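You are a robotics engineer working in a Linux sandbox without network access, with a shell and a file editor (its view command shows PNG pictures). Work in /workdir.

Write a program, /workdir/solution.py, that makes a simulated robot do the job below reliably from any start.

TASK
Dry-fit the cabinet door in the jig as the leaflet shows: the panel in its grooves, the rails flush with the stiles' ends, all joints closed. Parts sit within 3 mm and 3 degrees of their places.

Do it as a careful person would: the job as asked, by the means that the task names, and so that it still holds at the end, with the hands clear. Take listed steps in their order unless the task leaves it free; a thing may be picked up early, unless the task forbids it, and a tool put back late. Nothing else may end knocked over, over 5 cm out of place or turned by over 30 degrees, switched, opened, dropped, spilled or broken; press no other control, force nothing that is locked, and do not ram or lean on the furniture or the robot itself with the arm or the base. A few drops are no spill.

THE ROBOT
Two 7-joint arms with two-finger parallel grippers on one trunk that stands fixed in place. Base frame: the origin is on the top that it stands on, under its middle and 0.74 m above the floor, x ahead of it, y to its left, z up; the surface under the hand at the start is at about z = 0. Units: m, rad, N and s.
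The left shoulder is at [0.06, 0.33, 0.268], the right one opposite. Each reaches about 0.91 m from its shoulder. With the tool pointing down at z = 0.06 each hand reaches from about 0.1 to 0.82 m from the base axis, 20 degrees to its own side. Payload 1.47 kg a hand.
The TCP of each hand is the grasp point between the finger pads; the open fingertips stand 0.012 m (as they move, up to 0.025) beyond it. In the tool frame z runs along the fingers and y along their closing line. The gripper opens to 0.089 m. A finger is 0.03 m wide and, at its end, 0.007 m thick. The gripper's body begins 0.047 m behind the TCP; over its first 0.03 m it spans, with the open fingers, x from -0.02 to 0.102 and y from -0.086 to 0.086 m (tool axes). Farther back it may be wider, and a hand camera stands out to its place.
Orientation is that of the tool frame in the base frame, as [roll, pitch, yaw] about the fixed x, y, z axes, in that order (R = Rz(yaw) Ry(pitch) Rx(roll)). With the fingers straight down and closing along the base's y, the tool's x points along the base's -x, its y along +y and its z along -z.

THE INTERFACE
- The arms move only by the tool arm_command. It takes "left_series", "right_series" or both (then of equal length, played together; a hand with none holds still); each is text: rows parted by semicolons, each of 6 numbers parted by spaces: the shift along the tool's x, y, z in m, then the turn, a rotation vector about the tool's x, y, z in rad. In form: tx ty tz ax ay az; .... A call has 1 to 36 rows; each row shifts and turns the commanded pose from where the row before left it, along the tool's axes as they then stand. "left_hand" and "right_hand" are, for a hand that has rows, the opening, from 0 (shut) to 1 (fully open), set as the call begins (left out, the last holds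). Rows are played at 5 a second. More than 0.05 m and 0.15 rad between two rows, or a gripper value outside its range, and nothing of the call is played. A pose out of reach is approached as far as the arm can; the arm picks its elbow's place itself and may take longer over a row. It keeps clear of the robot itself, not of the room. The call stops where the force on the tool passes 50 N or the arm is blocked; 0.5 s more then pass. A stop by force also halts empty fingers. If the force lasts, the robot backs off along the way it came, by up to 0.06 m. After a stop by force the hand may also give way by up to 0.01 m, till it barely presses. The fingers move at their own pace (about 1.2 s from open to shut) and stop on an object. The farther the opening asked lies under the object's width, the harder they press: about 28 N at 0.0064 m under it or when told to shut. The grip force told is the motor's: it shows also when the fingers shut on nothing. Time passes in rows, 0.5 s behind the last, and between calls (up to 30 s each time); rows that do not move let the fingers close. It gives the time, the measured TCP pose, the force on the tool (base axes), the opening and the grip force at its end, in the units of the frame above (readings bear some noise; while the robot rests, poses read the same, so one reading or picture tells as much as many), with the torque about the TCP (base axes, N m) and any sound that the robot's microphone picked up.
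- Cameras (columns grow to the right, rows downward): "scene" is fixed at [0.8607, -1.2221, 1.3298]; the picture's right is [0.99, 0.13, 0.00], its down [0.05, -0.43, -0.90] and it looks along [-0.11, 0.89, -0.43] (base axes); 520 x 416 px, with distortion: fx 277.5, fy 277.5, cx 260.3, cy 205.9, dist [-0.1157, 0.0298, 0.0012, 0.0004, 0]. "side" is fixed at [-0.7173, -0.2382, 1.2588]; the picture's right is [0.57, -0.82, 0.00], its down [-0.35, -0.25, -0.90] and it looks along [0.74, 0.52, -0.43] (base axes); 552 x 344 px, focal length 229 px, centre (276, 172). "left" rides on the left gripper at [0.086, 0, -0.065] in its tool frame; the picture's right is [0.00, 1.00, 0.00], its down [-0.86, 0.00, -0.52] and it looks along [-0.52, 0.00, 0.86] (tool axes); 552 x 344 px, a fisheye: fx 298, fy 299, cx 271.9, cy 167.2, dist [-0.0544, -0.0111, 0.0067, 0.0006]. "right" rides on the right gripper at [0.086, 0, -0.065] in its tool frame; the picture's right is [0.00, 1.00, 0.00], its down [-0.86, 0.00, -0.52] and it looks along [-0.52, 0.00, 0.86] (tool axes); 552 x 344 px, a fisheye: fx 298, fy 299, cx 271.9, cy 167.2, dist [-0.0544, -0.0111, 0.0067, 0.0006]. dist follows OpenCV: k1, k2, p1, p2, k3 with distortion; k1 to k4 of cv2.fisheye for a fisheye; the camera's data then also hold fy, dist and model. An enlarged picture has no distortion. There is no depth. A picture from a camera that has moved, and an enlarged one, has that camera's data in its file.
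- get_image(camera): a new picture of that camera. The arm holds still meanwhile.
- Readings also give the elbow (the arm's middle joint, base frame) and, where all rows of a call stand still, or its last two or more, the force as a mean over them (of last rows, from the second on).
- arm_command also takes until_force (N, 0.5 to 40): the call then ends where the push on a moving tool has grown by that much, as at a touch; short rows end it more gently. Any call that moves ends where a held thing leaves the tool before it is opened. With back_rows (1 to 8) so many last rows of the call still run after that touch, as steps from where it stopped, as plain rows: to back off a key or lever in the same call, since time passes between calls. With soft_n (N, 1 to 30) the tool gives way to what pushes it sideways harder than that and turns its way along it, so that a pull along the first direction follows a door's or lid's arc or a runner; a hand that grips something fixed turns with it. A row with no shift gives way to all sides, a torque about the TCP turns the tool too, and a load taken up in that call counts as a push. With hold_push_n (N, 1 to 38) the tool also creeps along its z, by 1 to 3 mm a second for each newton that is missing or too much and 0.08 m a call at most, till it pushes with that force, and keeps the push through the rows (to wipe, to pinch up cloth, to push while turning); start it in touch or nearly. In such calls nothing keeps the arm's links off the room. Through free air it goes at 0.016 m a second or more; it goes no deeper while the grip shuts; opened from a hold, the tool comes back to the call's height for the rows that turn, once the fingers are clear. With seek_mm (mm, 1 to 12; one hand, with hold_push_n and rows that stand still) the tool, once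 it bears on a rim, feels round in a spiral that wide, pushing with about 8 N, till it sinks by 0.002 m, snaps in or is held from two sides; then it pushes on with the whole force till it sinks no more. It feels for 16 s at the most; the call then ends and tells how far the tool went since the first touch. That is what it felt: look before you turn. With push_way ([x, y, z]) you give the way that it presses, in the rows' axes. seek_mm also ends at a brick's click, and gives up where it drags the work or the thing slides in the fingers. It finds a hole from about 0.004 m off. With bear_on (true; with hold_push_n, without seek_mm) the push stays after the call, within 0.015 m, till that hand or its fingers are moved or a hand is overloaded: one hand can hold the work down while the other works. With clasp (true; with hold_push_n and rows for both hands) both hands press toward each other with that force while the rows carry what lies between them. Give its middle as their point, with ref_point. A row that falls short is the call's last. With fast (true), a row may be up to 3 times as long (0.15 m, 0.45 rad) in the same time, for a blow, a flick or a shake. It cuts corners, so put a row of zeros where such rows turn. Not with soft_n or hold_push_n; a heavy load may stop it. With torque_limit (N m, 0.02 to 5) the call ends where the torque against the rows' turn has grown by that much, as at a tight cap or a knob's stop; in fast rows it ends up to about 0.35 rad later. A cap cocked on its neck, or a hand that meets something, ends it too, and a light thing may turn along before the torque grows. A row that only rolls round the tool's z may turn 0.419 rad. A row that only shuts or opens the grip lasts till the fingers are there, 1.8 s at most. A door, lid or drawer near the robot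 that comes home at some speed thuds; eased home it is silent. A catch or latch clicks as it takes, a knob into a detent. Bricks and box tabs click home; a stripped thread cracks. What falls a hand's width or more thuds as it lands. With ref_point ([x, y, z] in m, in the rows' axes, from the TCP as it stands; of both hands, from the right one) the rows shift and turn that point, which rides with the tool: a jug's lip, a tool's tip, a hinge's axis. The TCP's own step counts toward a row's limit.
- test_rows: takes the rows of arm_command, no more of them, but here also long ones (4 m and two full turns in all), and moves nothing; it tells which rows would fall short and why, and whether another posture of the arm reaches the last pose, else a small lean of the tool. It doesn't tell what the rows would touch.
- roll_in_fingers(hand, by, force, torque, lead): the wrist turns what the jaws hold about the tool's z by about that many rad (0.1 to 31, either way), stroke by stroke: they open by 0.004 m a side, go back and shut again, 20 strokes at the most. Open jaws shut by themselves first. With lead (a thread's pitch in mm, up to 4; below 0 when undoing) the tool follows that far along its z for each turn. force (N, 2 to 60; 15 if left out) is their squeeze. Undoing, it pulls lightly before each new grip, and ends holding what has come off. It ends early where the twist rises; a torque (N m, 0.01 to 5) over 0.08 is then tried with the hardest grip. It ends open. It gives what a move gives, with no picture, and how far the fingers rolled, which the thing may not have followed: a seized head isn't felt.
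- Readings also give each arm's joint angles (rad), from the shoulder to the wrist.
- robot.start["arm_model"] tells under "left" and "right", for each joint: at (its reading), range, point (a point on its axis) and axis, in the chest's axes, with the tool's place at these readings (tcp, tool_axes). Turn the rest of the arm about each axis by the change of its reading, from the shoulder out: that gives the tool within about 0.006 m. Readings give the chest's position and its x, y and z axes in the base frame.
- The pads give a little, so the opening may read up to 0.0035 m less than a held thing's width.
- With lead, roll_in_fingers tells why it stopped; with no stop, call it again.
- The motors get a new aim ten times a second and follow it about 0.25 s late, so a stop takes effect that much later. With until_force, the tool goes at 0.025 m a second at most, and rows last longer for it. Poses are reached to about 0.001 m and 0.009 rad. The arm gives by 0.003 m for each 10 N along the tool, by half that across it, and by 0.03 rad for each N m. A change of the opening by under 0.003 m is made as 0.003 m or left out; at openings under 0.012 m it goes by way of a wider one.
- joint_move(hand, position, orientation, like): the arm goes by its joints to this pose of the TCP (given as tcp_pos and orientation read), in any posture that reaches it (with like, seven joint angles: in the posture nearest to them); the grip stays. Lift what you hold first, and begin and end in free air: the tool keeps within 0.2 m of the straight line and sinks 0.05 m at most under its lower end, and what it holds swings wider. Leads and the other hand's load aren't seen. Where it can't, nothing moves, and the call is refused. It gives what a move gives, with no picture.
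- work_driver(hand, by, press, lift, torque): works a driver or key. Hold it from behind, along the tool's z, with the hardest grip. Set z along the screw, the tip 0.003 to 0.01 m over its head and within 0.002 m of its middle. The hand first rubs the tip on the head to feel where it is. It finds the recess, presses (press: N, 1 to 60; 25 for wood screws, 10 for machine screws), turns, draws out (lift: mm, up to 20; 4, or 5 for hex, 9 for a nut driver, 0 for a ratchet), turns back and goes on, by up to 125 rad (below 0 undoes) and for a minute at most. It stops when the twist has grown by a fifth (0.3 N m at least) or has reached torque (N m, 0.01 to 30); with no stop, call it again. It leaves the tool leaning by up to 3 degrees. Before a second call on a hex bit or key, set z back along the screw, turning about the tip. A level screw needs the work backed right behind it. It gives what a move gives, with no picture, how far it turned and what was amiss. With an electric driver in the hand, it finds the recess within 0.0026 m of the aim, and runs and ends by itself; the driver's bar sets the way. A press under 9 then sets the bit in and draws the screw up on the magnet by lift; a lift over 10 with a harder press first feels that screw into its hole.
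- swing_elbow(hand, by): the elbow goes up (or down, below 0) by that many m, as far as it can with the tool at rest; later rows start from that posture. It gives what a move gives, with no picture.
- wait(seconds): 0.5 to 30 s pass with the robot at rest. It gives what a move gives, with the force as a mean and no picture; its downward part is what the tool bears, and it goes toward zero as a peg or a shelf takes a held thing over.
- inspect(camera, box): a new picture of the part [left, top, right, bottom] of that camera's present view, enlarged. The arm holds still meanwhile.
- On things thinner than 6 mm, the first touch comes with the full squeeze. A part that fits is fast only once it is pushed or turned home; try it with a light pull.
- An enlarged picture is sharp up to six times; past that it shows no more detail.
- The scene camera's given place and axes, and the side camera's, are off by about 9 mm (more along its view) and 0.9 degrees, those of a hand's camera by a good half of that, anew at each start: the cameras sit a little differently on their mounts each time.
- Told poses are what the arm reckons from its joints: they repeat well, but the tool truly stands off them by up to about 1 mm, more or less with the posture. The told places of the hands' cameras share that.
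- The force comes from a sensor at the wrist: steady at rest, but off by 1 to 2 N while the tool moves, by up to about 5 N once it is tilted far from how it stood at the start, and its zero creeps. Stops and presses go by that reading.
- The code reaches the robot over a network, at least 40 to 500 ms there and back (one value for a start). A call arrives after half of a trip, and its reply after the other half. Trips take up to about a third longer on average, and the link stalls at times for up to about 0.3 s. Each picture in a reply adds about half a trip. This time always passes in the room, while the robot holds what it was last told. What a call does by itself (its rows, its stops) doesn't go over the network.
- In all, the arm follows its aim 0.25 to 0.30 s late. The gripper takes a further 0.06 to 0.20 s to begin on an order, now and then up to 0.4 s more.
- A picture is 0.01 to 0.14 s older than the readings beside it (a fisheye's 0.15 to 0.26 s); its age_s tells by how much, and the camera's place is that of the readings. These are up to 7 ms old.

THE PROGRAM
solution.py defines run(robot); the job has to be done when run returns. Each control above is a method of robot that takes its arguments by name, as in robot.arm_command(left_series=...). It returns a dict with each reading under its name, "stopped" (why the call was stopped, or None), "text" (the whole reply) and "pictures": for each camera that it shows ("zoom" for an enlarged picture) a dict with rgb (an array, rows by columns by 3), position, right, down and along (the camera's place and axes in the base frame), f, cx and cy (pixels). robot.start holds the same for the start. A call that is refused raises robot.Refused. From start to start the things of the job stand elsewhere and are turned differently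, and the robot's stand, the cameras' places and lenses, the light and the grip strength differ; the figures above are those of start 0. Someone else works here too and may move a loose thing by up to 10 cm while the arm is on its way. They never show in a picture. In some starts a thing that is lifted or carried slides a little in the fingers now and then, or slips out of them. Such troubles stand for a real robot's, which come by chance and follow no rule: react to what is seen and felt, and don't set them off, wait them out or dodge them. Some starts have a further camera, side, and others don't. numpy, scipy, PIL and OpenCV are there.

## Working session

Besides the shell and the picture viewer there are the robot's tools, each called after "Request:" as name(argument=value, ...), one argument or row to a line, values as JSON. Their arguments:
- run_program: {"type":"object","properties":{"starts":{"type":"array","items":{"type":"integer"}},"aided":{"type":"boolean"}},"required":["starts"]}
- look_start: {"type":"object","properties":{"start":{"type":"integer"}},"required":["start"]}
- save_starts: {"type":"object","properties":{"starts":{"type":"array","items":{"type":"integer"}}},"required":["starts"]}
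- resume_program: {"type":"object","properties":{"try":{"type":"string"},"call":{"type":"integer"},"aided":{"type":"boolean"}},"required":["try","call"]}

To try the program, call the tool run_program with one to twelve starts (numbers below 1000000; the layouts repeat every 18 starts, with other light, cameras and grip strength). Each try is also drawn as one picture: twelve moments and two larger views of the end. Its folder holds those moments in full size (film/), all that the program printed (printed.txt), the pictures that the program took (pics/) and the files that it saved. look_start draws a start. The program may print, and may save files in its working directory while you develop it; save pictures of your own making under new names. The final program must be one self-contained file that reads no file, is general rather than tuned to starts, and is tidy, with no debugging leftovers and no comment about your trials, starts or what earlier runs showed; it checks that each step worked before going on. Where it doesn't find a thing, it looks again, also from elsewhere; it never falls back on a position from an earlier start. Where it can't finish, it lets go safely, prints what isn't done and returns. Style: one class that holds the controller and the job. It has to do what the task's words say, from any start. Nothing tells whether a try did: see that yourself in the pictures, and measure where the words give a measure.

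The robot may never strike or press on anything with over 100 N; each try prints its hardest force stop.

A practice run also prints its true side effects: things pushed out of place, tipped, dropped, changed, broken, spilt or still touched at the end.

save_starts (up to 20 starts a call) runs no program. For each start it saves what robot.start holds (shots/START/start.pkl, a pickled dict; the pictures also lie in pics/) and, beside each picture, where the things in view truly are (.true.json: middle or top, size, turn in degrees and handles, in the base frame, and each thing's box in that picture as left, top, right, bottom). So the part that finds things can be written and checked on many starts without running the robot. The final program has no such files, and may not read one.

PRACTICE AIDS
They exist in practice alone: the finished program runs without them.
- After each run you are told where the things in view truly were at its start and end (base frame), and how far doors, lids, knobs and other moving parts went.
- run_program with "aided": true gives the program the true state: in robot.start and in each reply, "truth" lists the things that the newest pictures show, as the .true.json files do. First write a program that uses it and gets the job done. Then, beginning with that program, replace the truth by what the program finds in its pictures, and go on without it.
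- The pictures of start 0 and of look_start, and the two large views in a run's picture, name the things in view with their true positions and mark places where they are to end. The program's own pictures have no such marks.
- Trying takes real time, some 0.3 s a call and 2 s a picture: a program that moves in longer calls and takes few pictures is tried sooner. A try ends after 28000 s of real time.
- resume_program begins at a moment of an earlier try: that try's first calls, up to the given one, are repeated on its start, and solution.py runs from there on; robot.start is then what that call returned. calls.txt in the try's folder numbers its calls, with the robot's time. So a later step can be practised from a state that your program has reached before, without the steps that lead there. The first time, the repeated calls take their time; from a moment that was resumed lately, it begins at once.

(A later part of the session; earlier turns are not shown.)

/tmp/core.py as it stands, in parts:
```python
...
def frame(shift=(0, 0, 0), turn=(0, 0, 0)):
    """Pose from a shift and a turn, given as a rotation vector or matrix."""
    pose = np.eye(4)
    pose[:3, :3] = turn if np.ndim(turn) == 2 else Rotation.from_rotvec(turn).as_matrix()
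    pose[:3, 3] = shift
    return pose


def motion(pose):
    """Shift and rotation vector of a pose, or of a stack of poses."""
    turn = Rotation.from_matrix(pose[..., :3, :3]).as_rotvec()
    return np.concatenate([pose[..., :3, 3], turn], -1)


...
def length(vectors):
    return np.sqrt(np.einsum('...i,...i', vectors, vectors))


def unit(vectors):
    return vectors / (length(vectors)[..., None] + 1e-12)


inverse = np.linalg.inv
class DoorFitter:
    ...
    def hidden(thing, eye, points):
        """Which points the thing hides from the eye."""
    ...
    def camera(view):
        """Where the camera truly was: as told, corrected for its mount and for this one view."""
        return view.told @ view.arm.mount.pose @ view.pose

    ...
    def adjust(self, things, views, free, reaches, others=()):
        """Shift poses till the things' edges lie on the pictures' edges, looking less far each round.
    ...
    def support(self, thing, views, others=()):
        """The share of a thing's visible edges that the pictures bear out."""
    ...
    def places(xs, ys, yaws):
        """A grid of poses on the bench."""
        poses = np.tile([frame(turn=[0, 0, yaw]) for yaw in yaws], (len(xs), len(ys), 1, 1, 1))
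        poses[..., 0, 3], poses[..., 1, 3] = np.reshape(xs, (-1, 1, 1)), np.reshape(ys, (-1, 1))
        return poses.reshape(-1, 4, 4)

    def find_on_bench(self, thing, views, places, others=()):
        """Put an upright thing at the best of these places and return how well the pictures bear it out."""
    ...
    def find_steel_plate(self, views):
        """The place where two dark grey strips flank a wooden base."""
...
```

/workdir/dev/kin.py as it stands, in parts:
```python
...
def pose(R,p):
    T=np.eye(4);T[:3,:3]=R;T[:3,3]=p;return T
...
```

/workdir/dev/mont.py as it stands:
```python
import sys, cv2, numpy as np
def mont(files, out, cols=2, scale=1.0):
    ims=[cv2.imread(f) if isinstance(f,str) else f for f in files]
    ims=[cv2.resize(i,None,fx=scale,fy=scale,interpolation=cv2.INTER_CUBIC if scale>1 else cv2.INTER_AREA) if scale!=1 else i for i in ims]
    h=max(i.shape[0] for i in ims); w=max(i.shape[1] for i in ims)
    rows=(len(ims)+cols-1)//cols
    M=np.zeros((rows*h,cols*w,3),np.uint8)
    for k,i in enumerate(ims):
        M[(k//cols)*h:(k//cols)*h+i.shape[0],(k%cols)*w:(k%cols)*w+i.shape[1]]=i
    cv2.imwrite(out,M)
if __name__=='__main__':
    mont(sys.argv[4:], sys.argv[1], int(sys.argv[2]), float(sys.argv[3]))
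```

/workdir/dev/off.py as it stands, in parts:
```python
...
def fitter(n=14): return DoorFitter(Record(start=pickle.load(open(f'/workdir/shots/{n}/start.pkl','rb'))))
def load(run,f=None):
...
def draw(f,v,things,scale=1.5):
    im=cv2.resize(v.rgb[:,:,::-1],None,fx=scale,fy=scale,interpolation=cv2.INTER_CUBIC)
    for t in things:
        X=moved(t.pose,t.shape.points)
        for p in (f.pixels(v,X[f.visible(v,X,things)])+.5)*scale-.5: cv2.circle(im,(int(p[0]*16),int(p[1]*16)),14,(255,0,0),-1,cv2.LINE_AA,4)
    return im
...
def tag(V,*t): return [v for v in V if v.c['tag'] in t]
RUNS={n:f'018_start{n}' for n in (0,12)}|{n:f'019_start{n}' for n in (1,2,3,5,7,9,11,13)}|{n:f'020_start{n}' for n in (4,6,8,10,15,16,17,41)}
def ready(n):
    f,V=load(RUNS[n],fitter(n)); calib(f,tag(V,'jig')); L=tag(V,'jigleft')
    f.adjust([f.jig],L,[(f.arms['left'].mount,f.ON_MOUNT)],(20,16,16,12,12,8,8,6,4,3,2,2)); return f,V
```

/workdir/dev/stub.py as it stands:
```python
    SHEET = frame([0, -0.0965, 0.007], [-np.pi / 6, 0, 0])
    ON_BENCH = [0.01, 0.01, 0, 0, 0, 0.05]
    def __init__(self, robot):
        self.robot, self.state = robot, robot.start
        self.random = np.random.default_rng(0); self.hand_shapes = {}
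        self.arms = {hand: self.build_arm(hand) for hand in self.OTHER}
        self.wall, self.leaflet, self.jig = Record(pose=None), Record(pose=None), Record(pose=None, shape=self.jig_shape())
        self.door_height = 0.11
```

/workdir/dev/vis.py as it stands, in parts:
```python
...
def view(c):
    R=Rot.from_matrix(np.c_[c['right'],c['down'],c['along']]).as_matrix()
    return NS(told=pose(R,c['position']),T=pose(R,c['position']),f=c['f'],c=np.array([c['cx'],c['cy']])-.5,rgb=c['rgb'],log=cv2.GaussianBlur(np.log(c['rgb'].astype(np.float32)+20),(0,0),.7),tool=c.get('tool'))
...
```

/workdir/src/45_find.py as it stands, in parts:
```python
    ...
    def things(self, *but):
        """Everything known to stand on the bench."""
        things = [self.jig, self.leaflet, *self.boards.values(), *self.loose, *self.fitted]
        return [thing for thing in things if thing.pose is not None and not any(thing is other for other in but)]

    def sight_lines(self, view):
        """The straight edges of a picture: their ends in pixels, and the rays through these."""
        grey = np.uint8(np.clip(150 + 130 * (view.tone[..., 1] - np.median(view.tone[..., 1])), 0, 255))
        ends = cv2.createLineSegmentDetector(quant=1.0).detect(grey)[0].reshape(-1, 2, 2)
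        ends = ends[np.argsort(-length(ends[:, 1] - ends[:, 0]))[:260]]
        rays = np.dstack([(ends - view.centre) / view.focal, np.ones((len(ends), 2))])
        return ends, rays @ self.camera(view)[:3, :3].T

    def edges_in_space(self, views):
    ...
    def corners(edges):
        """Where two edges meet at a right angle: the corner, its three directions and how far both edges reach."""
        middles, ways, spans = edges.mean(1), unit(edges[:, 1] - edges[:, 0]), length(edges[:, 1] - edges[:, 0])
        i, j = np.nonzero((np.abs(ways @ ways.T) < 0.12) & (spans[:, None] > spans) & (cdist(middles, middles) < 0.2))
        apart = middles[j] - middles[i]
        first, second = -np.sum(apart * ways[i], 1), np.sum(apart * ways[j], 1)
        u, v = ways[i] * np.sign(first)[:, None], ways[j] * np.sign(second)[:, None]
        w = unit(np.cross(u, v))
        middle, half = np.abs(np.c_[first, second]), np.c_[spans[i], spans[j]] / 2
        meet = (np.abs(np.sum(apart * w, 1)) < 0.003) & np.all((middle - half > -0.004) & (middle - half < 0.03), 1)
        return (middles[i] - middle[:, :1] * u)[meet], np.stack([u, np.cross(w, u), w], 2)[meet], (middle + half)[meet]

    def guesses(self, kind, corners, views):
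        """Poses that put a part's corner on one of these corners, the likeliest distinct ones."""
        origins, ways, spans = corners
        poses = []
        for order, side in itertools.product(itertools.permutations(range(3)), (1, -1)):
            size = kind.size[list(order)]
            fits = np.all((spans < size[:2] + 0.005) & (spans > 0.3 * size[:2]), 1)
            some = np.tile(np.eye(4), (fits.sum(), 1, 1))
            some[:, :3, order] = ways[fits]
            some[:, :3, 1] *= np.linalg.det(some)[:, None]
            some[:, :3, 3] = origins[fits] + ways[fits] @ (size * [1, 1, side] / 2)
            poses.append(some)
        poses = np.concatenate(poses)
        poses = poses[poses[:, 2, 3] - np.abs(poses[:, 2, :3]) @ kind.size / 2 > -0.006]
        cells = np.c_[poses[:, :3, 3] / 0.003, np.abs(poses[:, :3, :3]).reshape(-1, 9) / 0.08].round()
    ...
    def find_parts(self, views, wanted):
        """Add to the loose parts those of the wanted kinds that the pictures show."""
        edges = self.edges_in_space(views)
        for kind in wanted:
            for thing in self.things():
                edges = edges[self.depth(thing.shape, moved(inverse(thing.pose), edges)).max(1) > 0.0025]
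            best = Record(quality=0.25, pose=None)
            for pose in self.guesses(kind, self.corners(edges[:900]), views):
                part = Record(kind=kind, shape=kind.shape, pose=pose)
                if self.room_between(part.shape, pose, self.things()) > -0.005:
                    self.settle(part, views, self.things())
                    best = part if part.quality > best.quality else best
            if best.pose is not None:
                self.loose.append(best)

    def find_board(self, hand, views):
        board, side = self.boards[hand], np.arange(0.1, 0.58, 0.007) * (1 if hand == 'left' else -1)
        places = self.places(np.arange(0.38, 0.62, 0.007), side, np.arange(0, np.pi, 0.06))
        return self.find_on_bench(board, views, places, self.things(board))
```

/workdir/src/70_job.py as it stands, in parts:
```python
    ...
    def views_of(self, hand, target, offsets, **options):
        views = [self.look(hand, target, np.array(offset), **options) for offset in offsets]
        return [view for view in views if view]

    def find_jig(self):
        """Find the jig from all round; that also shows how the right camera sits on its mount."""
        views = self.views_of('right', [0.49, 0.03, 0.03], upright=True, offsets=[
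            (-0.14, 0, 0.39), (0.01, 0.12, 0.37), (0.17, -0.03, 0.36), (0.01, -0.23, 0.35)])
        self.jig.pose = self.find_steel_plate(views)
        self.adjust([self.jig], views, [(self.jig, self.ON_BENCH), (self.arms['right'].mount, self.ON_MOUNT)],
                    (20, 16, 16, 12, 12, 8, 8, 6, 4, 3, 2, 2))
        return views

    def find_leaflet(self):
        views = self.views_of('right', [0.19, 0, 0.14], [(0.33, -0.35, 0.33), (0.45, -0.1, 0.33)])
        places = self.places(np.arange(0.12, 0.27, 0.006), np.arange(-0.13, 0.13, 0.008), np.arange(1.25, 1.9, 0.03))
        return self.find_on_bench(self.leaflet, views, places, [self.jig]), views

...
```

View /tmp/m.png

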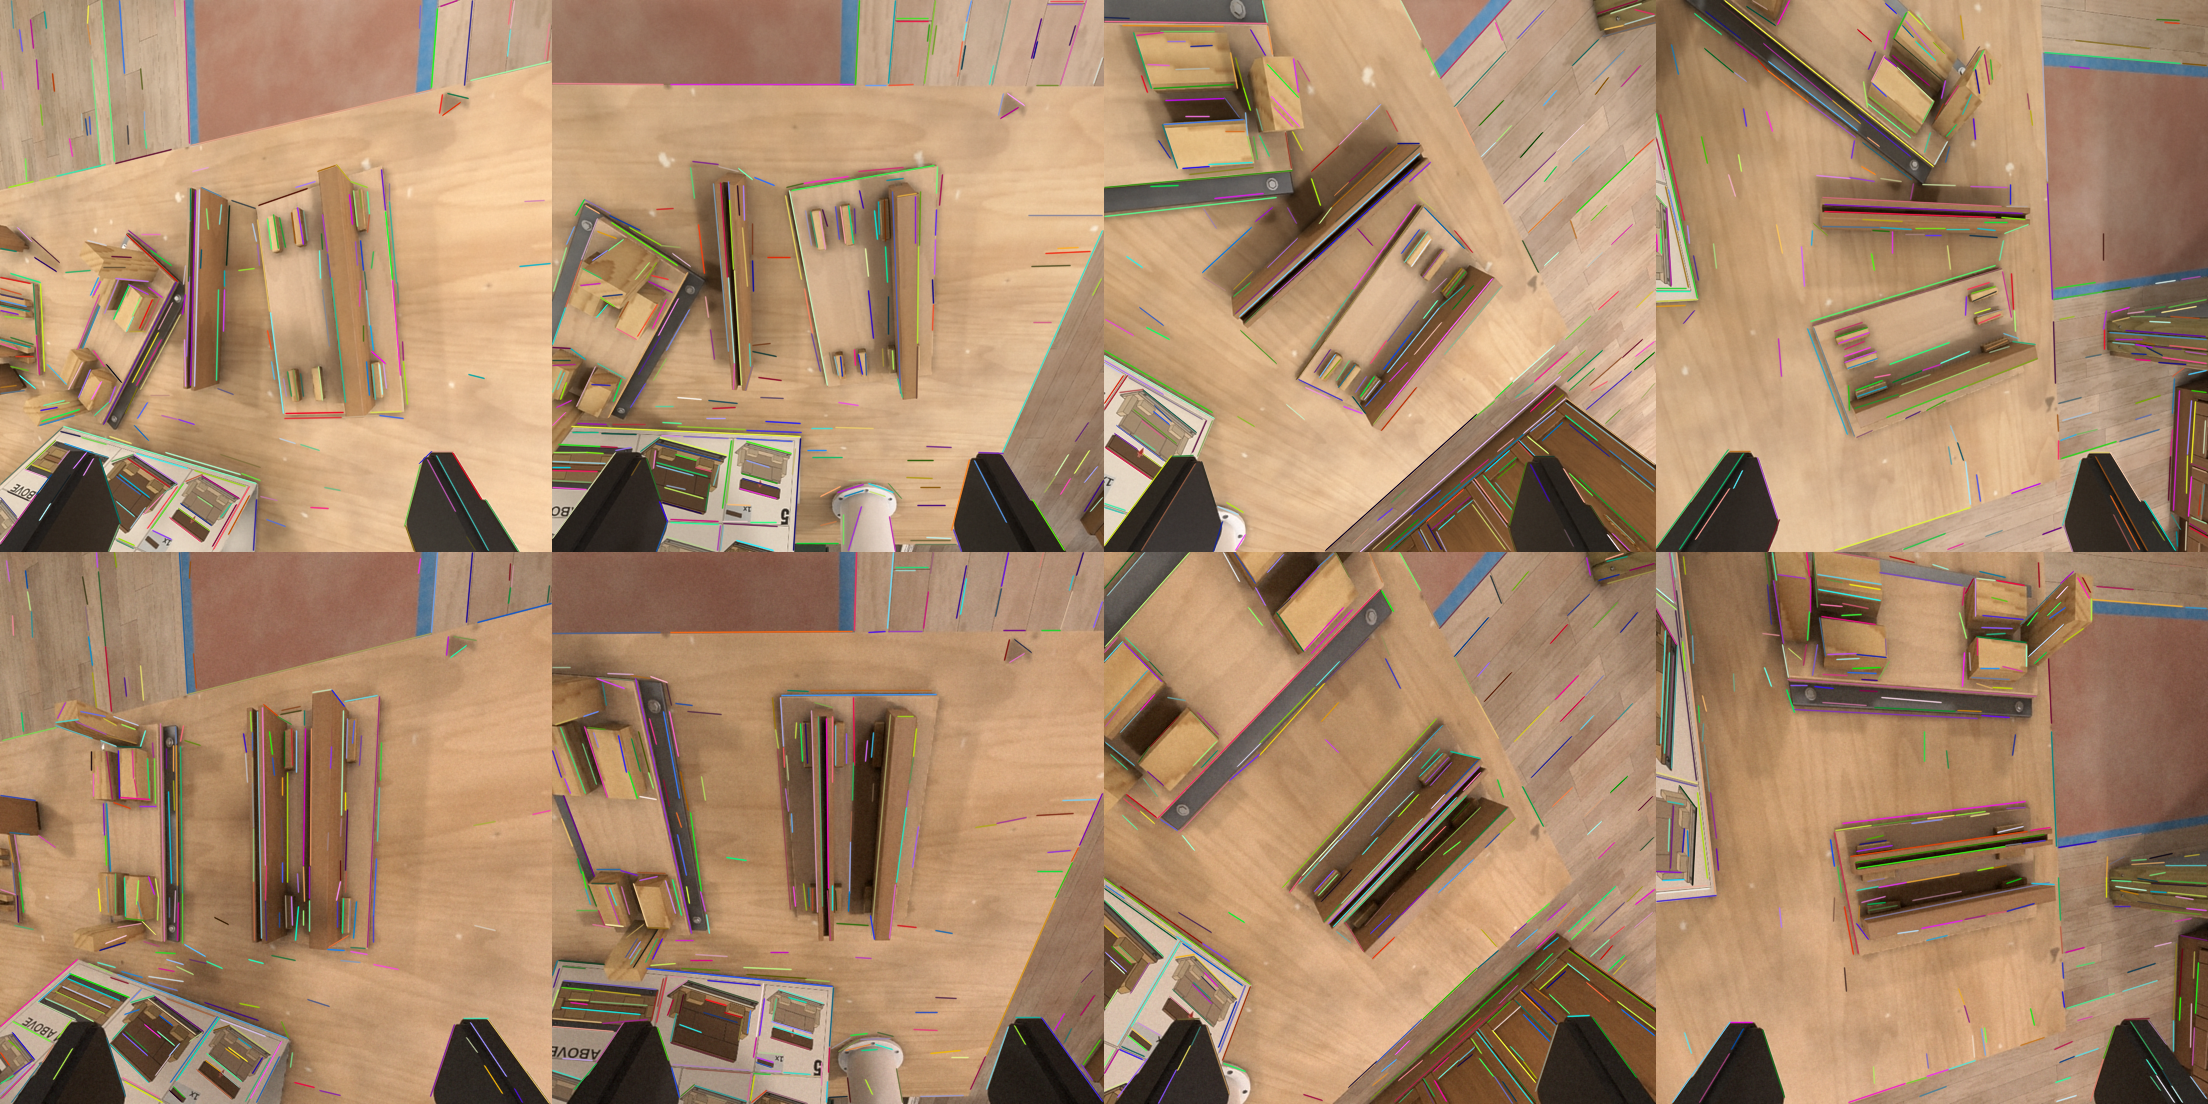

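```bash
cd /workdir && python3 - <<'E'
import re
p='src/45_find.py'; s=open(p).read()
s=s.replace('''        ends = ends[np.argsort(-length(ends[:, 1] - ends[:, 0]))[:260]]
        rays = np.dstack([(ends - view.centre) / view.focal, np.ones((len(ends), 2))])
        return ends, rays @ self.camera(view)[:3, :3].T
''','''        camera, ends = self.camera(view), ends[np.argsort(-length(ends[:, 1] - ends[:, 0]))]
        rays = np.dstack([(ends - view.centre) / view.focal, np.ones((len(ends), 2))]) @ camera[:3, :3].T
        off_leaflet = ~self.hidden(self.leaflet, camera[:3, 3], camera[:3, 3] + rays.mean(1))
        return ends[off_leaflet][:260], rays[off_leaflet][:260]
''')
s=s.replace('''        return (middles[i] - middle[:, :1] * u)[meet], np.stack([u, np.cross(w, u), w], 2)[meet], (middle + half)[meet]
''','''        return (middles[i] - middle[:, :1] * u)[meet], np.stack([u, np.cross(w, u), w], 2)[meet], (middle + half)[meet]

    @staticmethod
    def level_corners(edges):
        """The same for both ends of each level edge, taken for the top edge of a part that stands or lies."""
        edges = edges[np.abs(unit(edges[:, 1] - edges[:, 0])[:, 2]) < 0.2]
        edges = np.r_[edges, edges[:, ::-1]]
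        spans, u = length(edges[:, 1] - edges[:, 0]), unit(edges[:, 1] - edges[:, 0])
        w = unit(np.cross(u, [0, 0, -1]))
        return edges[:, 0], np.stack([u, np.cross(w, u), w], 2), np.c_[spans, spans * np.nan]
''')
s=s.replace('''    def guesses(self, kind, corners, views):
        """Poses that put a part's corner on one of these corners, the likeliest distinct ones."""
        origins, ways, spans = corners
''','''    def guesses(self, kind, edges, views):
        """Poses that put a part's corner on one of the edges' corners, the likeliest distinct ones."""
        origins, ways, spans = map(np.concatenate, zip(self.corners(edges), self.level_corners(edges)))
''')
s=s.replace("fits = np.all((spans < size[:2] + 0.005) & (spans > 0.3 * size[:2]), 1)","fits = ~np.any((spans > size[:2] + 0.005) | (spans < 0.3 * size[:2]), 1)")
s=s.replace("self.guesses(kind, self.corners(edges[:900]), views)","self.guesses(kind, edges[:900], views)")
open(p,'w').write(s)
E
cat > dev/t_find.py <<'E'
from off import *
import json
np.set_printoptions(precision=3,suppress=True,linewidth=200)
def truth(n):
    T={}
    for p in glob.glob(f'/workdir/shots/{n}/pics/*.true.json'):
        d=json.load(open(p)); d=d if isinstance(d,list) else d.get('things',d)
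        for t in (d if isinstance(d,list) else []): T[t.get('name')+str(t.get('middle'))]=t
    return list(T.values())
for n in map(int,sys.argv[1:]):
    f,V=ready(n); t=time.time(); S,R=tag(V,'stiles'),tag(V,'rails')
    f.find_on_bench(f.leaflet,tag(V,'leaf'),f.places(np.arange(.12,.27,.006),np.arange(-.13,.13,.008),np.arange(1.25,1.9,.03)),[f.jig]); t=time.time()
    b=[f.find_board('right',S),f.find_board('left',R)]; t1=time.time()
    f.find_parts(S,[f.stile]*2); f.find_parts(R,[f.panel,f.rail,f.rail])
    T=[t['middle'] for t in truth(n) if 'middle' in t] or [[9,9,9]]
    print(n,'boards',np.array(b),round(t1-t),round(time.time()-t1),'s',*[f'{p.kind.name[0]} {p.quality:.2f} z{p.pose[2,3]*1000:.0f} e{min(99,length(np.array(T)-p.pose[:3,3]).min()*1000):.0f} |' for p in f.loose],flush=True)
    pickle.dump(dict(jig=f.jig.pose,leaf=f.leaflet.pose,boards={h:b.pose for h,b in f.boards.items()},parts=[(p.kind.name,p.pose) for p in f.loose]),open(f'/tmp/scene{n}.pkl','wb'))
    cv2.imwrite(f'/tmp/s{n}.png',draw(f,S[1],f.things(),1)); cv2.imwrite(f'/tmp/r{n}.png',draw(f,R[3],f.things(),1))
E
head -c 900 shots/12/pics/000_scene.true.json; echo
(dev/py dev/t_find.py 0 1 2 3 4 5 6 7 8 > /tmp/o1 2>&1 &  dev/py dev/t_find.py 9 10 11 12 13 15 16 17 41 > /tmp/o2 2>&1; wait); cat /tmp/o1 /tmp/o2
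```

```text
{"time_s": 0.0, "things": [{"name": "door jig", "centre": [0.526, -0.018, 0.055], "size": [0.29, 0.14, 0.11], "yaw": 176.0, "tilt": 0, "foot_top_z": [0.0, 0.11], "box": [261, 162, 311, 251]}, {"name": "grooved stile", "centre": [0.524, -0.247, 0.038], "size": [0.24, 0.019, 0.057], "yaw": -180.0, "tilt": 0, "foot_top_z": [0.009, 0.066], "box": [348, 182, 363, 248]}, {"name": "tenoned rail", "centre": [0.567, 0.222, 0.047], "size": [0.057, 0.019, 0.095], "yaw": 179.0, "tilt": 0, "foot_top_z": [0.0, 0.095], "box": [218, 174, 229, 201]}, {"name": "tenoned rail", "centre": [0.599, 0.528, 0.01], "size": [0.057, 0.019, 0.095], "yaw": -45.0, "tilt": 90, "foot_top_z": [0.0, 0.019], "box": [140, 172, 162, 193]}, {"name": "thin door panel", "centre": [0.424, 0.409, 0.056], "size": [0.144, 0.006, 0.094], "yaw": 85.0, "tilt": 0, "foot_top_z": [0.009, 0.103], "box": [138, 200, 184, 224]}, {"name": "gr
0 boards [0.643 0.579] 7 3 s s 0.91 z37 e99 | s 0.87 z37 e99 | p 0.85 z57 e99 | r 0.80 z47 e99 | r 0.70 z17 e99 |
1 boards [0.698 0.518] 7 3 s s 0.85 z28 e99 | s 0.82 z37 e99 | p 0.76 z56 e99 | r 0.80 z48 e99 | r 0.79 z52 e99 |
2 boards [0.638 0.493] 7 4 s s 0.84 z37 e99 | s 0.73 z33 e99 | p 0.70 z55 e99 | r 0.66 z50 e99 | r 0.62 z45 e99 |
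3 boards [0.538 0.567] 6 4 s s 0.80 z36 e99 | s 0.79 z36 e99 | p 0.78 z56 e99 | r 0.79 z48 e99 | r 0.60 z17 e99 |
4 boards [0.619 0.549] 6 3 s s 0.85 z36 e99 | s 0.73 z28 e99 | p 0.76 z54 e99 | r 0.73 z47 e99 | r 0.65 z14 e99 |
5 boards [0.539 0.49 ] 7 3 s s 0.72 z33 e99 | s 0.62 z6 e99 | p 0.68 z54 e99 | r 0.67 z47 e99 | r 0.58 z45 e99 |
6 boards [0.636 0.581] 7 4 s s 0.81 z36 e99 | s 0.75 z28 e99 | p 0.81 z56 e99 | r 0.77 z47 e99 | r 0.76 z48 e99 |
7 boards [0.661 0.527] 6 3 s s 0.87 z37 e99 | s 0.78 z28 e99 | p 0.78 z53 e99 | r 0.80 z40 e99 | r 0.73 z47 e99 |
8 boards [0.684 0.587] 6 3 s s 0.85 z39 e99 | s 0.78 z30 e99 | p 0.83 z56 e99 | r 0.82 z48 e99 | r 0.79 z47 e99 |
9 boards [0.643 0.551] 7 3 s s 0.84 z36 e99 | s 0.79 z34 e99 | p 0.83 z56 e99 | r 0.77 z46 e99 | r 0.72 z16 e99 |
10 boards [0.614 0.623] 7 4 s s 0.86 z37 e99 | s 0.72 z36 e99 | p 0.81 z56 e99 | r 0.75 z48 e99 | r 0.62 z37 e99 |
11 boards [0.6   0.554] 7 4 s s 0.87 z37 e99 | s 0.84 z37 e99 | p 0.64 z50 e99 | r 0.65 z23 e99 | r 0.65 z10 e99 |
12 boards [0.557 0.575] 7 4 s s 0.86 z37 e99 | s 0.86 z37 e99 | p 0.76 z58 e99 | r 0.72 z51 e99 | r 0.52 z14 e99 |
13 boards [0.573 0.504] 7 3 s s 0.85 z36 e99 | s 0.84 z36 e99 | p 0.71 z55 e99 | r 0.69 z47 e99 | r 0.67 z47 e99 |
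15 boards [0.6   0.547] 6 4 s s 0.84 z37 e99 | s 0.85 z37 e99 | p 0.76 z56 e99 | r 0.83 z43 e99 | r 0.75 z48 e99 |
16 boards [0.665 0.56 ] 6 3 s s 0.86 z37 e99 | s 0.79 z28 e99 | p 0.72 z56 e99 | r 0.73 z46 e99 | r 0.67 z47 e99 |
17 boards [0.596 0.583] 6 3 s s 0.83 z37 e99 | s 0.80 z37 e99 | p 0.82 z56 e99 | r 0.75 z47 e99 | r 0.74 z48 e99 |
41 boards [0.672 0.541] 5 3 s s 0.79 z8 e99 | s 0.77 z37 e99 | p 0.84 z54 e99 | r 0.71 z48 e99 | r 0.70 z48 e99 |
```

```bash
cd /workdir && sed -i "s/'middle'/'centre'/g" dev/t_find.py && cat > /tmp/a.py <<'E'
from off import *
import json
np.set_printoptions(precision=1,suppress=True,linewidth=200)
for n in sorted(RUNS):
    T={}
    for p in glob.glob(f'/workdir/shots/{n}/pics/*.true.json'):
        for t in json.load(open(p))['things']: T[t['name']+str(t['centre'])]=t
    C=np.array([t['centre'] for t in T.values()]); S=pickle.load(open(f'/tmp/scene{n}.pkl','rb'))
    if len(C): print(n,*[f"{k[0]}{1000*(P[:3,3]-C[length(C-P[:3,3]).argmin()])}" for k,P in S['parts']])
mont([f'/tmp/r{n}.png' for n in (10,11,12,0,1,2)],'/tmp/m.png',3,1.2)
E
dev/py /tmp/a.py
```

```text
0 s[-0.5 -0.7 -1.5] s[-0.3 -1.2 -1.2] p[-1.4 -0.4  1. ] r[-1.5  0.4  0.2] r[-0.9 -0.4  1.5]
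1 s[ 0.3  0.3 -0.9] s[-0.4  0.9 -0.8] p[ 1.9 -0.2  0.2] r[1.8 0.2 1. ] r[ 2.  -0.2  0.6]
2 s[-1.3 -0.4 -1. ] s[-1.1  1.3 -1.2] p[-1.1  1.2 -1.1] r[-1.6  2.1 -1.5] r[-0.6  1.8 -1.8]
4 s[ 0.1 -0.7 -1.9] s[ 0.4 -0.2 -0.8] p[ 0.3 -1.5 -1.6] r[ 0.  -0.8 -0.5] r[-0.3 -1.  -0. ]
5 s[ 0.8 -1.4 -4.5] s[ 1.7  2.7 -3.6] p[-1.4  1.6 -1.8] r[-2.4 -1.3 -0.3] r[-1.3 -2.5 -1.9]
6 s[ 0.1 -0.6 -1.9] s[ 0.4 -0.5 -0.7] p[-0.4 -0.4 -0.3] r[ 0.2 -1.   0.5] r[-0.4 -0.4  0.6]
7 s[ 1.2  0.2 -1.1] s[ 1.3  2.7 -0.9] p[ 2.4  2.1 -2.9] r[ 1.5  1.8 -2.1] r[ 0.4  1.8 -0.3]
8 s[-0.7  0.   0.8] s[-0.9 -0.3  0.8] p[ 0.5 -0.7 -0. ] r[0.7 0.1 1.2] r[ 0.7 -0.7  0.1]
9 s[ 0.1 -1.  -2.1] s[ 1.5 -0.9 -1.1] p[-0.  -0.2  0.1] r[ 0.7 -1.1 -1.2] r[-0.6 -1.3  0.7]
10 s[ 0.2  0.7 -0.6] s[-1.2  4.1 -2.3] p[0.3 0.7 0.3] r[0.3 1.7 0.7] r[ 1.1 -1.  -9.6]
12 s[ 1.5  0.9 -1.1] s[ 1.   1.2 -1.3] p[ 0.  -3.2  2.1] r[ 3.5 -0.   3.6] r[-2.1  2.   4.1]
16 s[-0.3  0.9 -1.4] s[ 0.2  1.1 -0.6] p[ 0.9 -2.5 -0.2] r[-0.8 -1.7 -0.6] r[ 2.  -0.1 -0.4]
17 s[-1.6  0.5 -1.1] s[-1.5 -0.  -0.1] p[1.2 0.5 0. ] r[-0.2  0.7 -0.2] r[0.1 0.3 0.8]
41 s[ 0.8 -0.3 -1.5] s[ 0.8 -1.5 -1. ] p[ 0.  -2.3 -1.6] r[ 1.2 -2.3  1.4] r[ 1.6 -2.   1.2]
```

View /tmp/m.png

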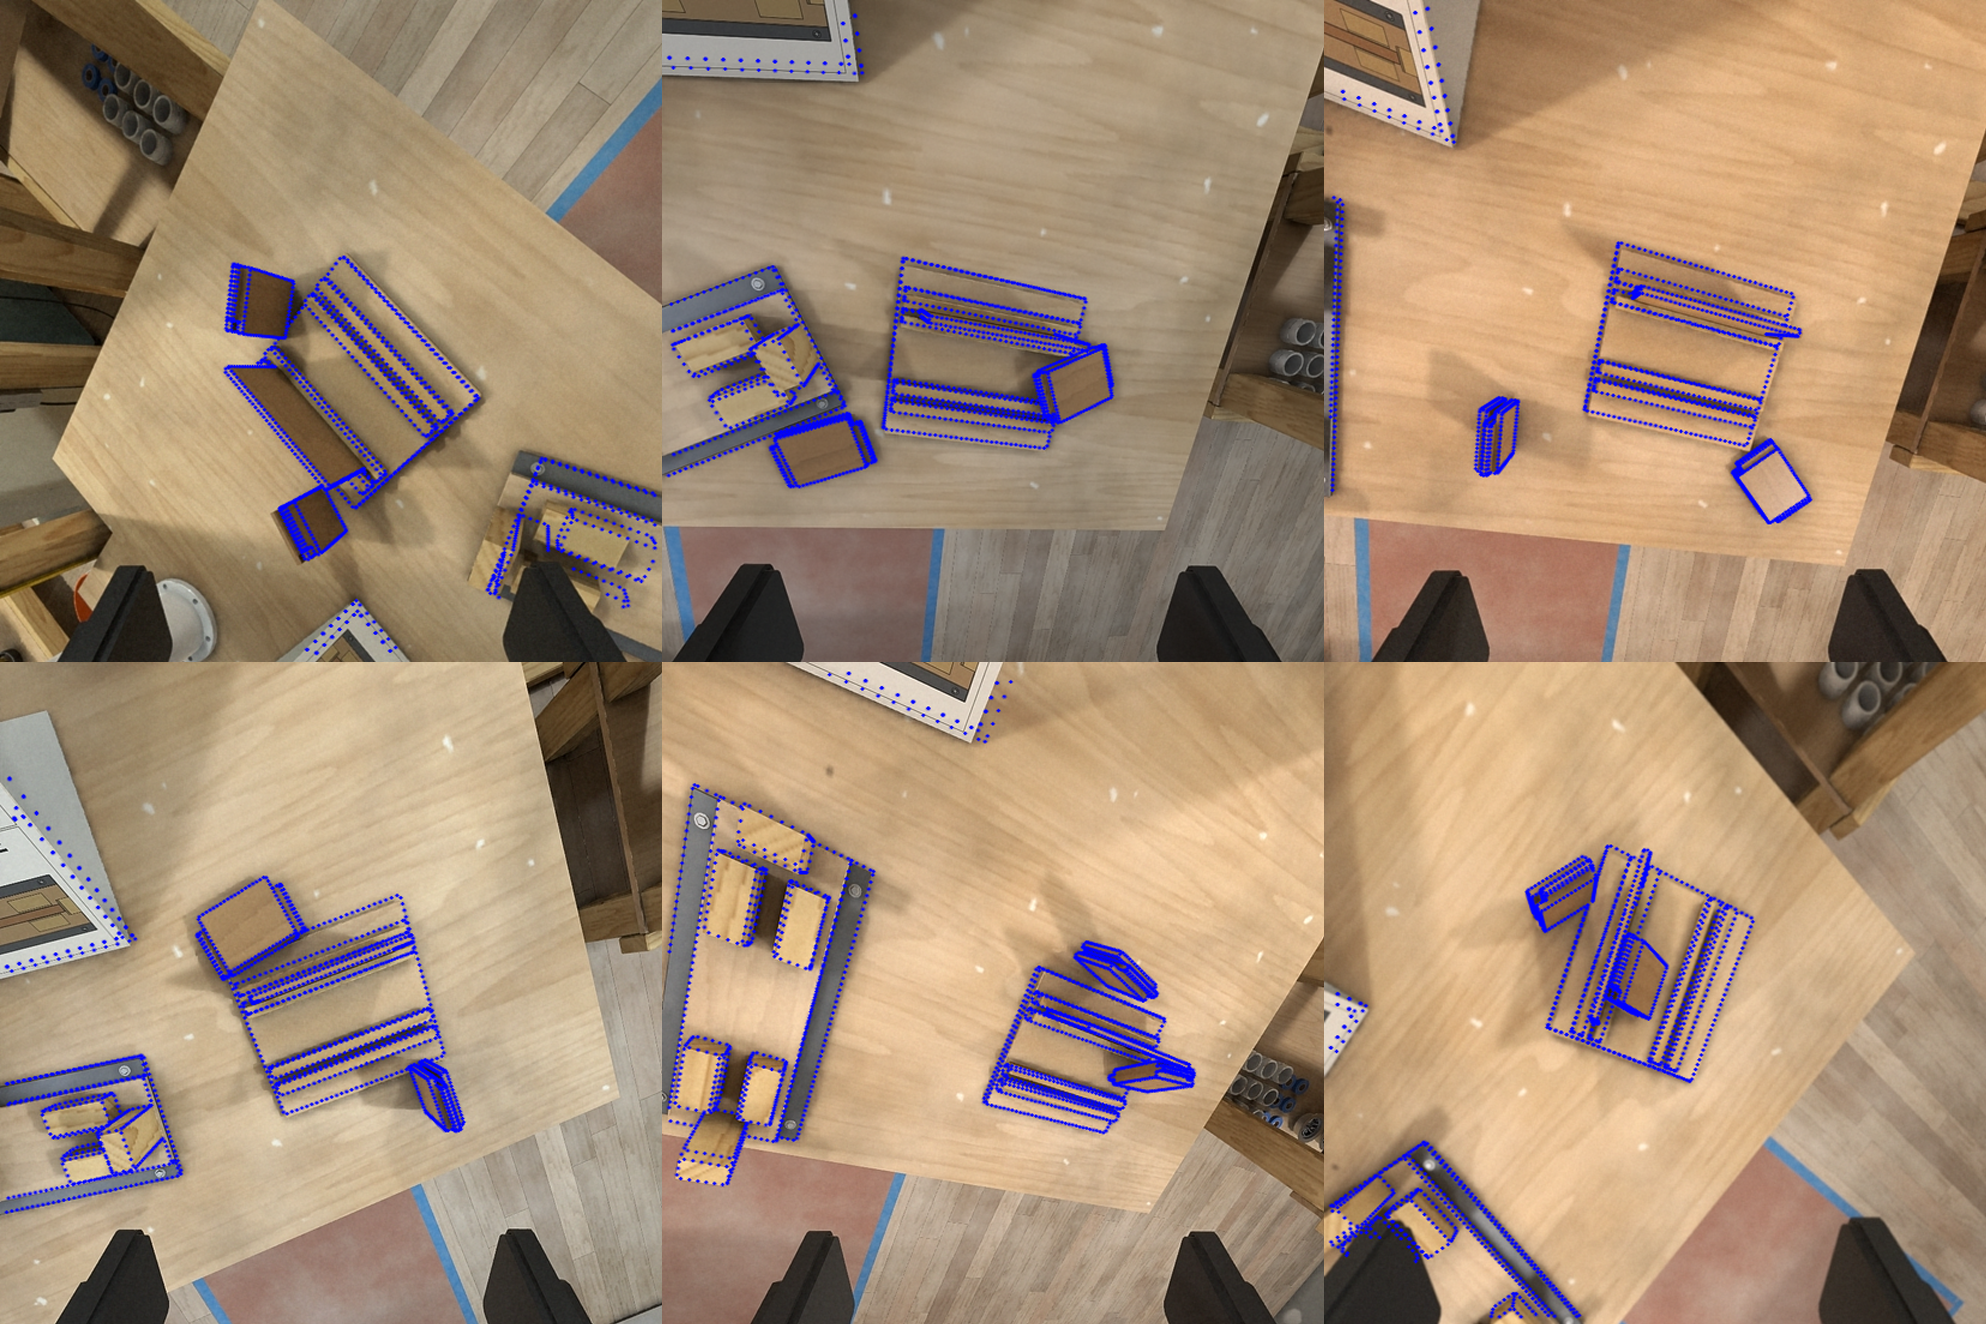

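```bash
cd /workdir && cat > /tmp/a.py <<'E'
from off import *
import json
np.set_printoptions(precision=1,suppress=True,linewidth=200)
for n in sorted(RUNS):
    f,V=ready(n); T=None
    for p in glob.glob(f'/workdir/shots/{n}/pics/*.true.json'):
        for t in json.load(open(p))['things']:
            if t['name']=='door jig': T=t
    print(n,T and (1000*(f.jig.pose[:2,3]-T['centre'][:2]),round((np.degrees(motion(f.jig.pose)[5])-T['yaw']+90)%180-90,1)),[round(f.support(f.jig,[v]),2) for v in tag(V,'jig','jigleft')],1000*motion(f.arms['right'].mount.pose),1000*motion(f.arms['left'].mount.pose))
    if n==10: mont([draw(f,v,[f.jig],1) for v in tag(V,'jig')[:3]],'/tmp/m.png',3)
E
dev/py /tmp/a.py | sed 's/np.float64//g'
```

```text
0 (array([-0.8, -0.5]), (-0.2)) [(0.76), (0.88), (0.83), (0.85), (0.76), (0.81), (0.82), (0.68)] [-3.8  3.6  1.6 -2.7 -6.9  0.9] [  4.7  -2.3 -10.9   0.1  -9.2   0.7]
1 (array([-0. ,  0.5]), (0.0)) [(0.82), (0.84), (0.79), (0.82), (0.8), (0.7), (0.81), (0.61)] [-0.2 -2.9 -7.1  6.  -5.7  3.2] [ -5.4  -3.8 -11.6   0.3  -4.2   1.2]
2 (array([-1.2,  0.7]), (0.1)) [(0.84), (0.7), (0.8), (0.81), (0.7), (0.49), (0.42), (0.72)] [ -0.4  -1.5  10.9  -2.6  -4.3 -13.4] [  7.   -1.8  11.2 -10.9  -1.1  -3.3]
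3 None [(0.77), (0.7), (0.79), (0.76), (0.69), (0.65), (0.66), (0.71)] [ 0.4  1.4  6.6  1.  11.6  3.5] [ 2.4  3.2  2.8  3.2  8.6 10.2]
4 (array([ 0.6, -0.7]), (-0.2)) [(0.76), (0.82), (0.75), (0.83), (0.68), (0.45), (0.67), (0.77)] [-2.   2.4  1.   5.  -5.   5. ] [ 1.3 -5.9 15.5  2.2  0.4  5.2]
5 (array([1.3, 1.9]), (-0.3)) [(0.61), (0.6), (0.73), (0.37), (0.62), (0.46), (0.61), (0.51)] [  0.7   8.4 -11.2  -7.   -5.5   5.3] [ 2.1 -1.8 -2.1 -2.3 -0.1 13.5]
6 (array([0.5, 0.1]), (0.4)) [(0.83), (0.72), (0.76), (0.79), (0.79), (0.71), (0.63), (0.79)] [ 4.3  3.5  1.1 -2.9  2.7 -2.2] [ 0.1 -4.3 -4.9 -7.2 13.1 10.7]
7 (array([1.1, 0. ]), (-0.4)) [(0.82), (0.79), (0.75), (0.78), (0.73), (0.58), (0.67), (0.6)] [-4.7 -1.   7.7 -0.8 -4.4 -7.1] [ 0.5 -5.4  7.1 -2.1 -3.5 -3.2]
8 (array([ 0.3, -0.3]), (0.3)) [(0.83), (0.8), (0.76), (0.79), (0.78), (0.81), (0.82), (0.77)] [-2.5 -4.4 -2.2 -7.1 -2.8 -2.7] [-3.5  1.2 -6.  -1.3 -2.8 -5.9]
9 (array([ 1., -0.]), (-0.4)) [(0.81), (0.89), (0.84), (0.81), (0.79), (0.68), (0.74), (0.75)] [ 4.2 -5.9  1.1  1.8 -6.8  4.9] [-2.   0.4  2.6  4.3 -4.5 -2.6]
10 (array([ 10.4, -19.3]), (-0.1)) [(0.5), (0.57), (0.53), (0.48), (0.51), (0.49), (0.54), (0.51)] [-4.   1.5 -9.5 -0.7  8.8  2.8] [-3.3  0.9 -7.3 -3.4 10.6  4.2]
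11 None [(0.83), (0.86), (0.83), (0.81), (0.51), (0.77), (0.61), (0.43)] [-2.  -3.9  2.2 -4.5 -0.3  1.3] [ -3.   -3.4   4.  -10.9  11.4  -4.5]
12 (array([1.4, 1.1]), (0.5)) [(0.83), (0.79), (0.84), (0.83), (0.6), (0.67), (0.63), (0.56)] [-2.   1.2  8.6 -5.2  6.7  0.9] [-6.   1.  -5.4  6.  14.1 -2.3]
13 None [(0.8), (0.79), (0.8), (0.8), (0.66), (0.58), (0.56), (0.63)] [-5.5  0.4 -0.2 10.3  6.7  4.4] [ 3.5 -5.5  1.4 -6.9 -7.7  7.4]
15 None [(0.78), (0.84), (0.75), (0.8), (0.71), (0.81), (0.66), (0.71)] [-0.5 -1.6  7.5  0.  -3.3 -1.6] [  5.2   1.3  -1.6  -1.3 -10.8   7.7]
16 (array([-0.1,  1. ]), (-0.1)) [(0.83), (0.85), (0.82), (0.81), (0.55), (0.53), (0.53), (0.55)] [-0.4  1.8  7.2 -0.4  2.1 -4.3] [-2.6 -0.6  8.  -4.4 -0.1 -0.5]
17 (array([-0.8,  0.3]), (0.1)) [(0.81), (0.7), (0.79), (0.81), (0.83), (0.72), (0.81), (0.72)] [ -4.2   2.6   1.6 -11.    0.9   1.5] [ 3.6 -2.  -1.2  2.9  3.2  3.4]
41 (array([ 1. , -1.1]), (0.1)) [(0.83), (0.79), (0.8), (0.83), (0.67), (0.61), (0.68), (0.7)] [ 4.4  4.1  1.2  0.9 -1.6 -2.5] [-6.1  1.9 -6.1  8.1  7.2  5.8]
```

View /tmp/m.png

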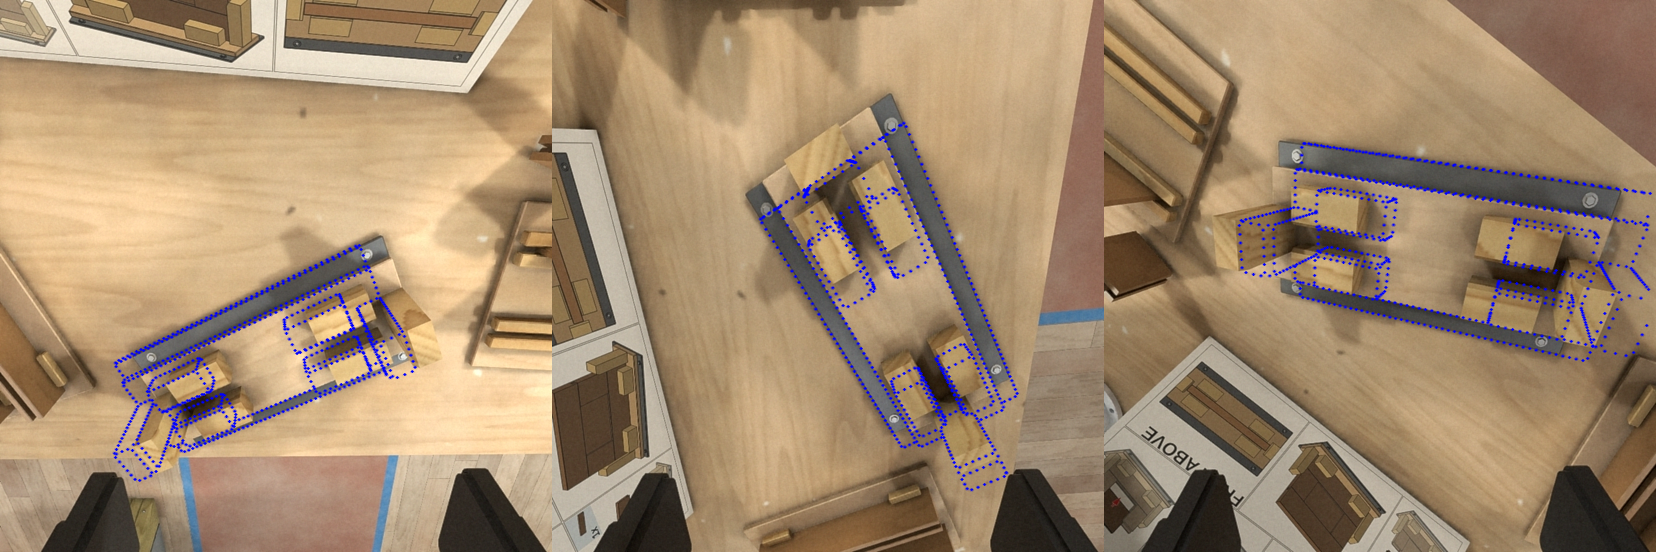

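```bash
cd /workdir
python3 - <<'E'
p='src/70_job.py'; s=open(p).read()
a=s.index("    def find_jig(self):"); b=s.index("    def find_leaflet")
s=s[:a]+'''    def calibrate(self, hand, views):
        """Fit the jig and, with it, how the camera sits on its mount. Returns the fit's quality and the jig's pose."""
        mount, jig, fits = self.arms[hand].mount, Record(shape=self.jig.shape), []
        guess = self.find_steel_plate(views) if self.jig.pose is None else self.jig.pose
        for shift, first in itertools.product((0, 0.02, -0.02), (0, 5)):
            jig.pose, mount.pose = guess @ frame([shift, 0, 0]), np.eye(4)
            self.adjust([jig], views, [(jig, self.ON_BENCH), (mount, self.ON_MOUNT)],
                        (20, 16, 16, 12, 12, 8, 8, 8, 6, 6, 4, 4, 3, 2, 2)[first:])
            fits.append((self.support(jig, views), jig.pose, mount.pose))
        quality, pose, mount.pose = max(fits, key=lambda fit: fit[0])
        return quality, pose

    def find_jig(self):
        """Find the jig from all round; that also shows how the right camera sits on its mount."""
        views = self.views_of('right', [0.49, 0.03, 0.03], upright=True, offsets=[
            (-0.14, 0, 0.39), (0.01, 0.12, 0.37), (0.17, -0.03, 0.36), (0.01, -0.23, 0.35)])
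        self.jig.pose = self.calibrate('right', views)[1]
        return views

'''+s[b:]
open(p,'w').write(s)
p='dev/off.py'; s=open(p).read()
a=s.index("def ready(n):")
s=s[:a]+'''def ready(n):
    f,V=load(RUNS[n],fitter(n)); f.q0,f.jig.pose=f.calibrate('right',tag(V,'jig')); f.q1,f.jig_left=f.calibrate('left',tag(V,'jigleft')); return f,V
def truth(n,name=''):
    import json
    T={}
    for p in glob.glob(f'/workdir/shots/{n}/pics/*.true.json'):
        for t in json.load(open(p))['things']: T[t['name']+str(t['centre'])]=t
    return [t for t in T.values() if name in t['name']]
'''
open(p,'w').write(s)
E
cat > /tmp/a.py <<'E'
from off import *
np.set_printoptions(precision=1,suppress=True,linewidth=200)
for n in map(int,sys.argv[1:]):
    f,V=ready(n); T=truth(n,'door jig')
    print(n,T and 1000*(f.jig.pose[:2,3]-T[0]['centre'][:2]),*[f'{f.support(Record(shape=f.jig.shape,pose=f.jig.pose if v.c["tag"]=="jig" else f.jig_left),[v]):.2f}' for v in tag(V,'jig','jigleft')],1000*motion(inverse(f.jig.pose)@f.jig_left)[[0,1,5]],1000*motion(f.arms['right'].mount.pose))
    if n==5: mont([draw(f,v,[f.jig],1) for v in tag(V,'jig')],'/tmp/m.png',4)
E
(dev/py /tmp/a.py 0 1 2 3 4 5 6 7 8 > /tmp/o1 2>&1 &  dev/py /tmp/a.py 9 10 11 12 13 15 16 17 41 > /tmp/o2 2>&1; wait); cat /tmp/o1 /tmp/o2
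```

```text
0 [-0.8 -0.5] 0.76 0.88 0.83 0.85 0.76 0.87 0.82 0.82 [ 0.3 -0.6 -4. ] [-3.8  3.6  1.6 -2.7 -6.9  0.9]
1 [-0.2  0.6] 0.82 0.84 0.79 0.82 0.85 0.79 0.86 0.85 [-1.1  0.7  4.1] [-0.4 -3.  -7.1  5.9 -4.9  2. ]
2 [-1.2  0.7] 0.84 0.70 0.80 0.81 0.75 0.71 0.78 0.78 [-0.8 -1.3 -7.2] [ -0.4  -1.5  10.9  -2.6  -4.3 -13.4]
3 [] 0.77 0.70 0.79 0.76 0.80 0.78 0.77 0.81 [-0.   1.2  0.2] [ 0.4  1.4  6.6  1.  11.6  3.5]
4 [ 0.6 -0.7] 0.76 0.82 0.75 0.83 0.66 0.87 0.78 0.82 [-0.1  1.1 -3.9] [-2.   2.5  1.   5.  -5.   5. ]
5 [-0.5 -0.6] 0.78 0.68 0.74 0.77 0.76 0.72 0.81 0.75 [ 0.6  0.5 10. ] [ -2.3   7.  -10.1 -16.1   3.5   0.9]
6 [0.5 0.1] 0.83 0.72 0.76 0.79 0.81 0.80 0.73 0.84 [0.7 0.5 0.2] [ 4.3  3.5  1.1 -2.9  2.7 -2.1]
7 [1.1 0. ] 0.82 0.79 0.76 0.78 0.84 0.72 0.81 0.77 [-1.9 -0.9 13.5] [-4.7 -1.   7.7 -0.8 -4.4 -7.1]
8 [ 0.3 -0.3] 0.83 0.80 0.76 0.79 0.80 0.85 0.82 0.79 [-0.2 -0.4  0.2] [-2.5 -4.4 -2.2 -7.2 -2.9 -2.6]
9 [ 1. -0.] 0.81 0.89 0.84 0.81 0.83 0.74 0.84 0.82 [ 1.1  0.1 -0.6] [ 4.2 -5.9  1.1  1.8 -6.8  4.9]
10 [0.2 1.6] 0.83 0.83 0.81 0.79 0.79 0.84 0.80 0.74 [-0.9  0.  -1.9] [-4.   2.7 -9.5  1.9  8.7  4.8]
11 [] 0.83 0.86 0.83 0.82 0.82 0.87 0.80 0.71 [ 2.2  1.8 -1.1] [-2.  -3.9  2.2 -4.5 -0.3  1.3]
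12 [1.4 1.1] 0.83 0.79 0.84 0.83 0.88 0.75 0.85 0.84 [ 1.3  1.3 -6.6] [-2.   1.3  8.6 -5.2  6.8  0.9]
13 [] 0.80 0.79 0.80 0.80 0.82 0.70 0.79 0.79 [ 1.8  1.  12.3] [-5.5  0.4 -0.2 10.3  6.7  4.5]
15 [] 0.78 0.84 0.75 0.80 0.79 0.87 0.75 0.79 [ 0.6 -0.8 10.3] [-0.5 -1.6  7.5  0.  -3.3 -1.6]
16 [-0.1  0.9] 0.83 0.85 0.82 0.81 0.70 0.82 0.73 0.77 [-1.4 -1.6  9.9] [-0.5  1.8  7.2 -0.4  2.3 -4.7]
17 [-0.8  0.3] 0.81 0.70 0.79 0.81 0.83 0.74 0.87 0.80 [0.7 0.2 3.9] [ -4.2   2.6   1.6 -11.    1.1   1.3]
41 [ 1.  -1.1] 0.83 0.79 0.80 0.83 0.78 0.76 0.79 0.75 [-1.1 -0.6  3.4] [ 4.4  4.1  1.2  0.9 -1.6 -2.5]
```

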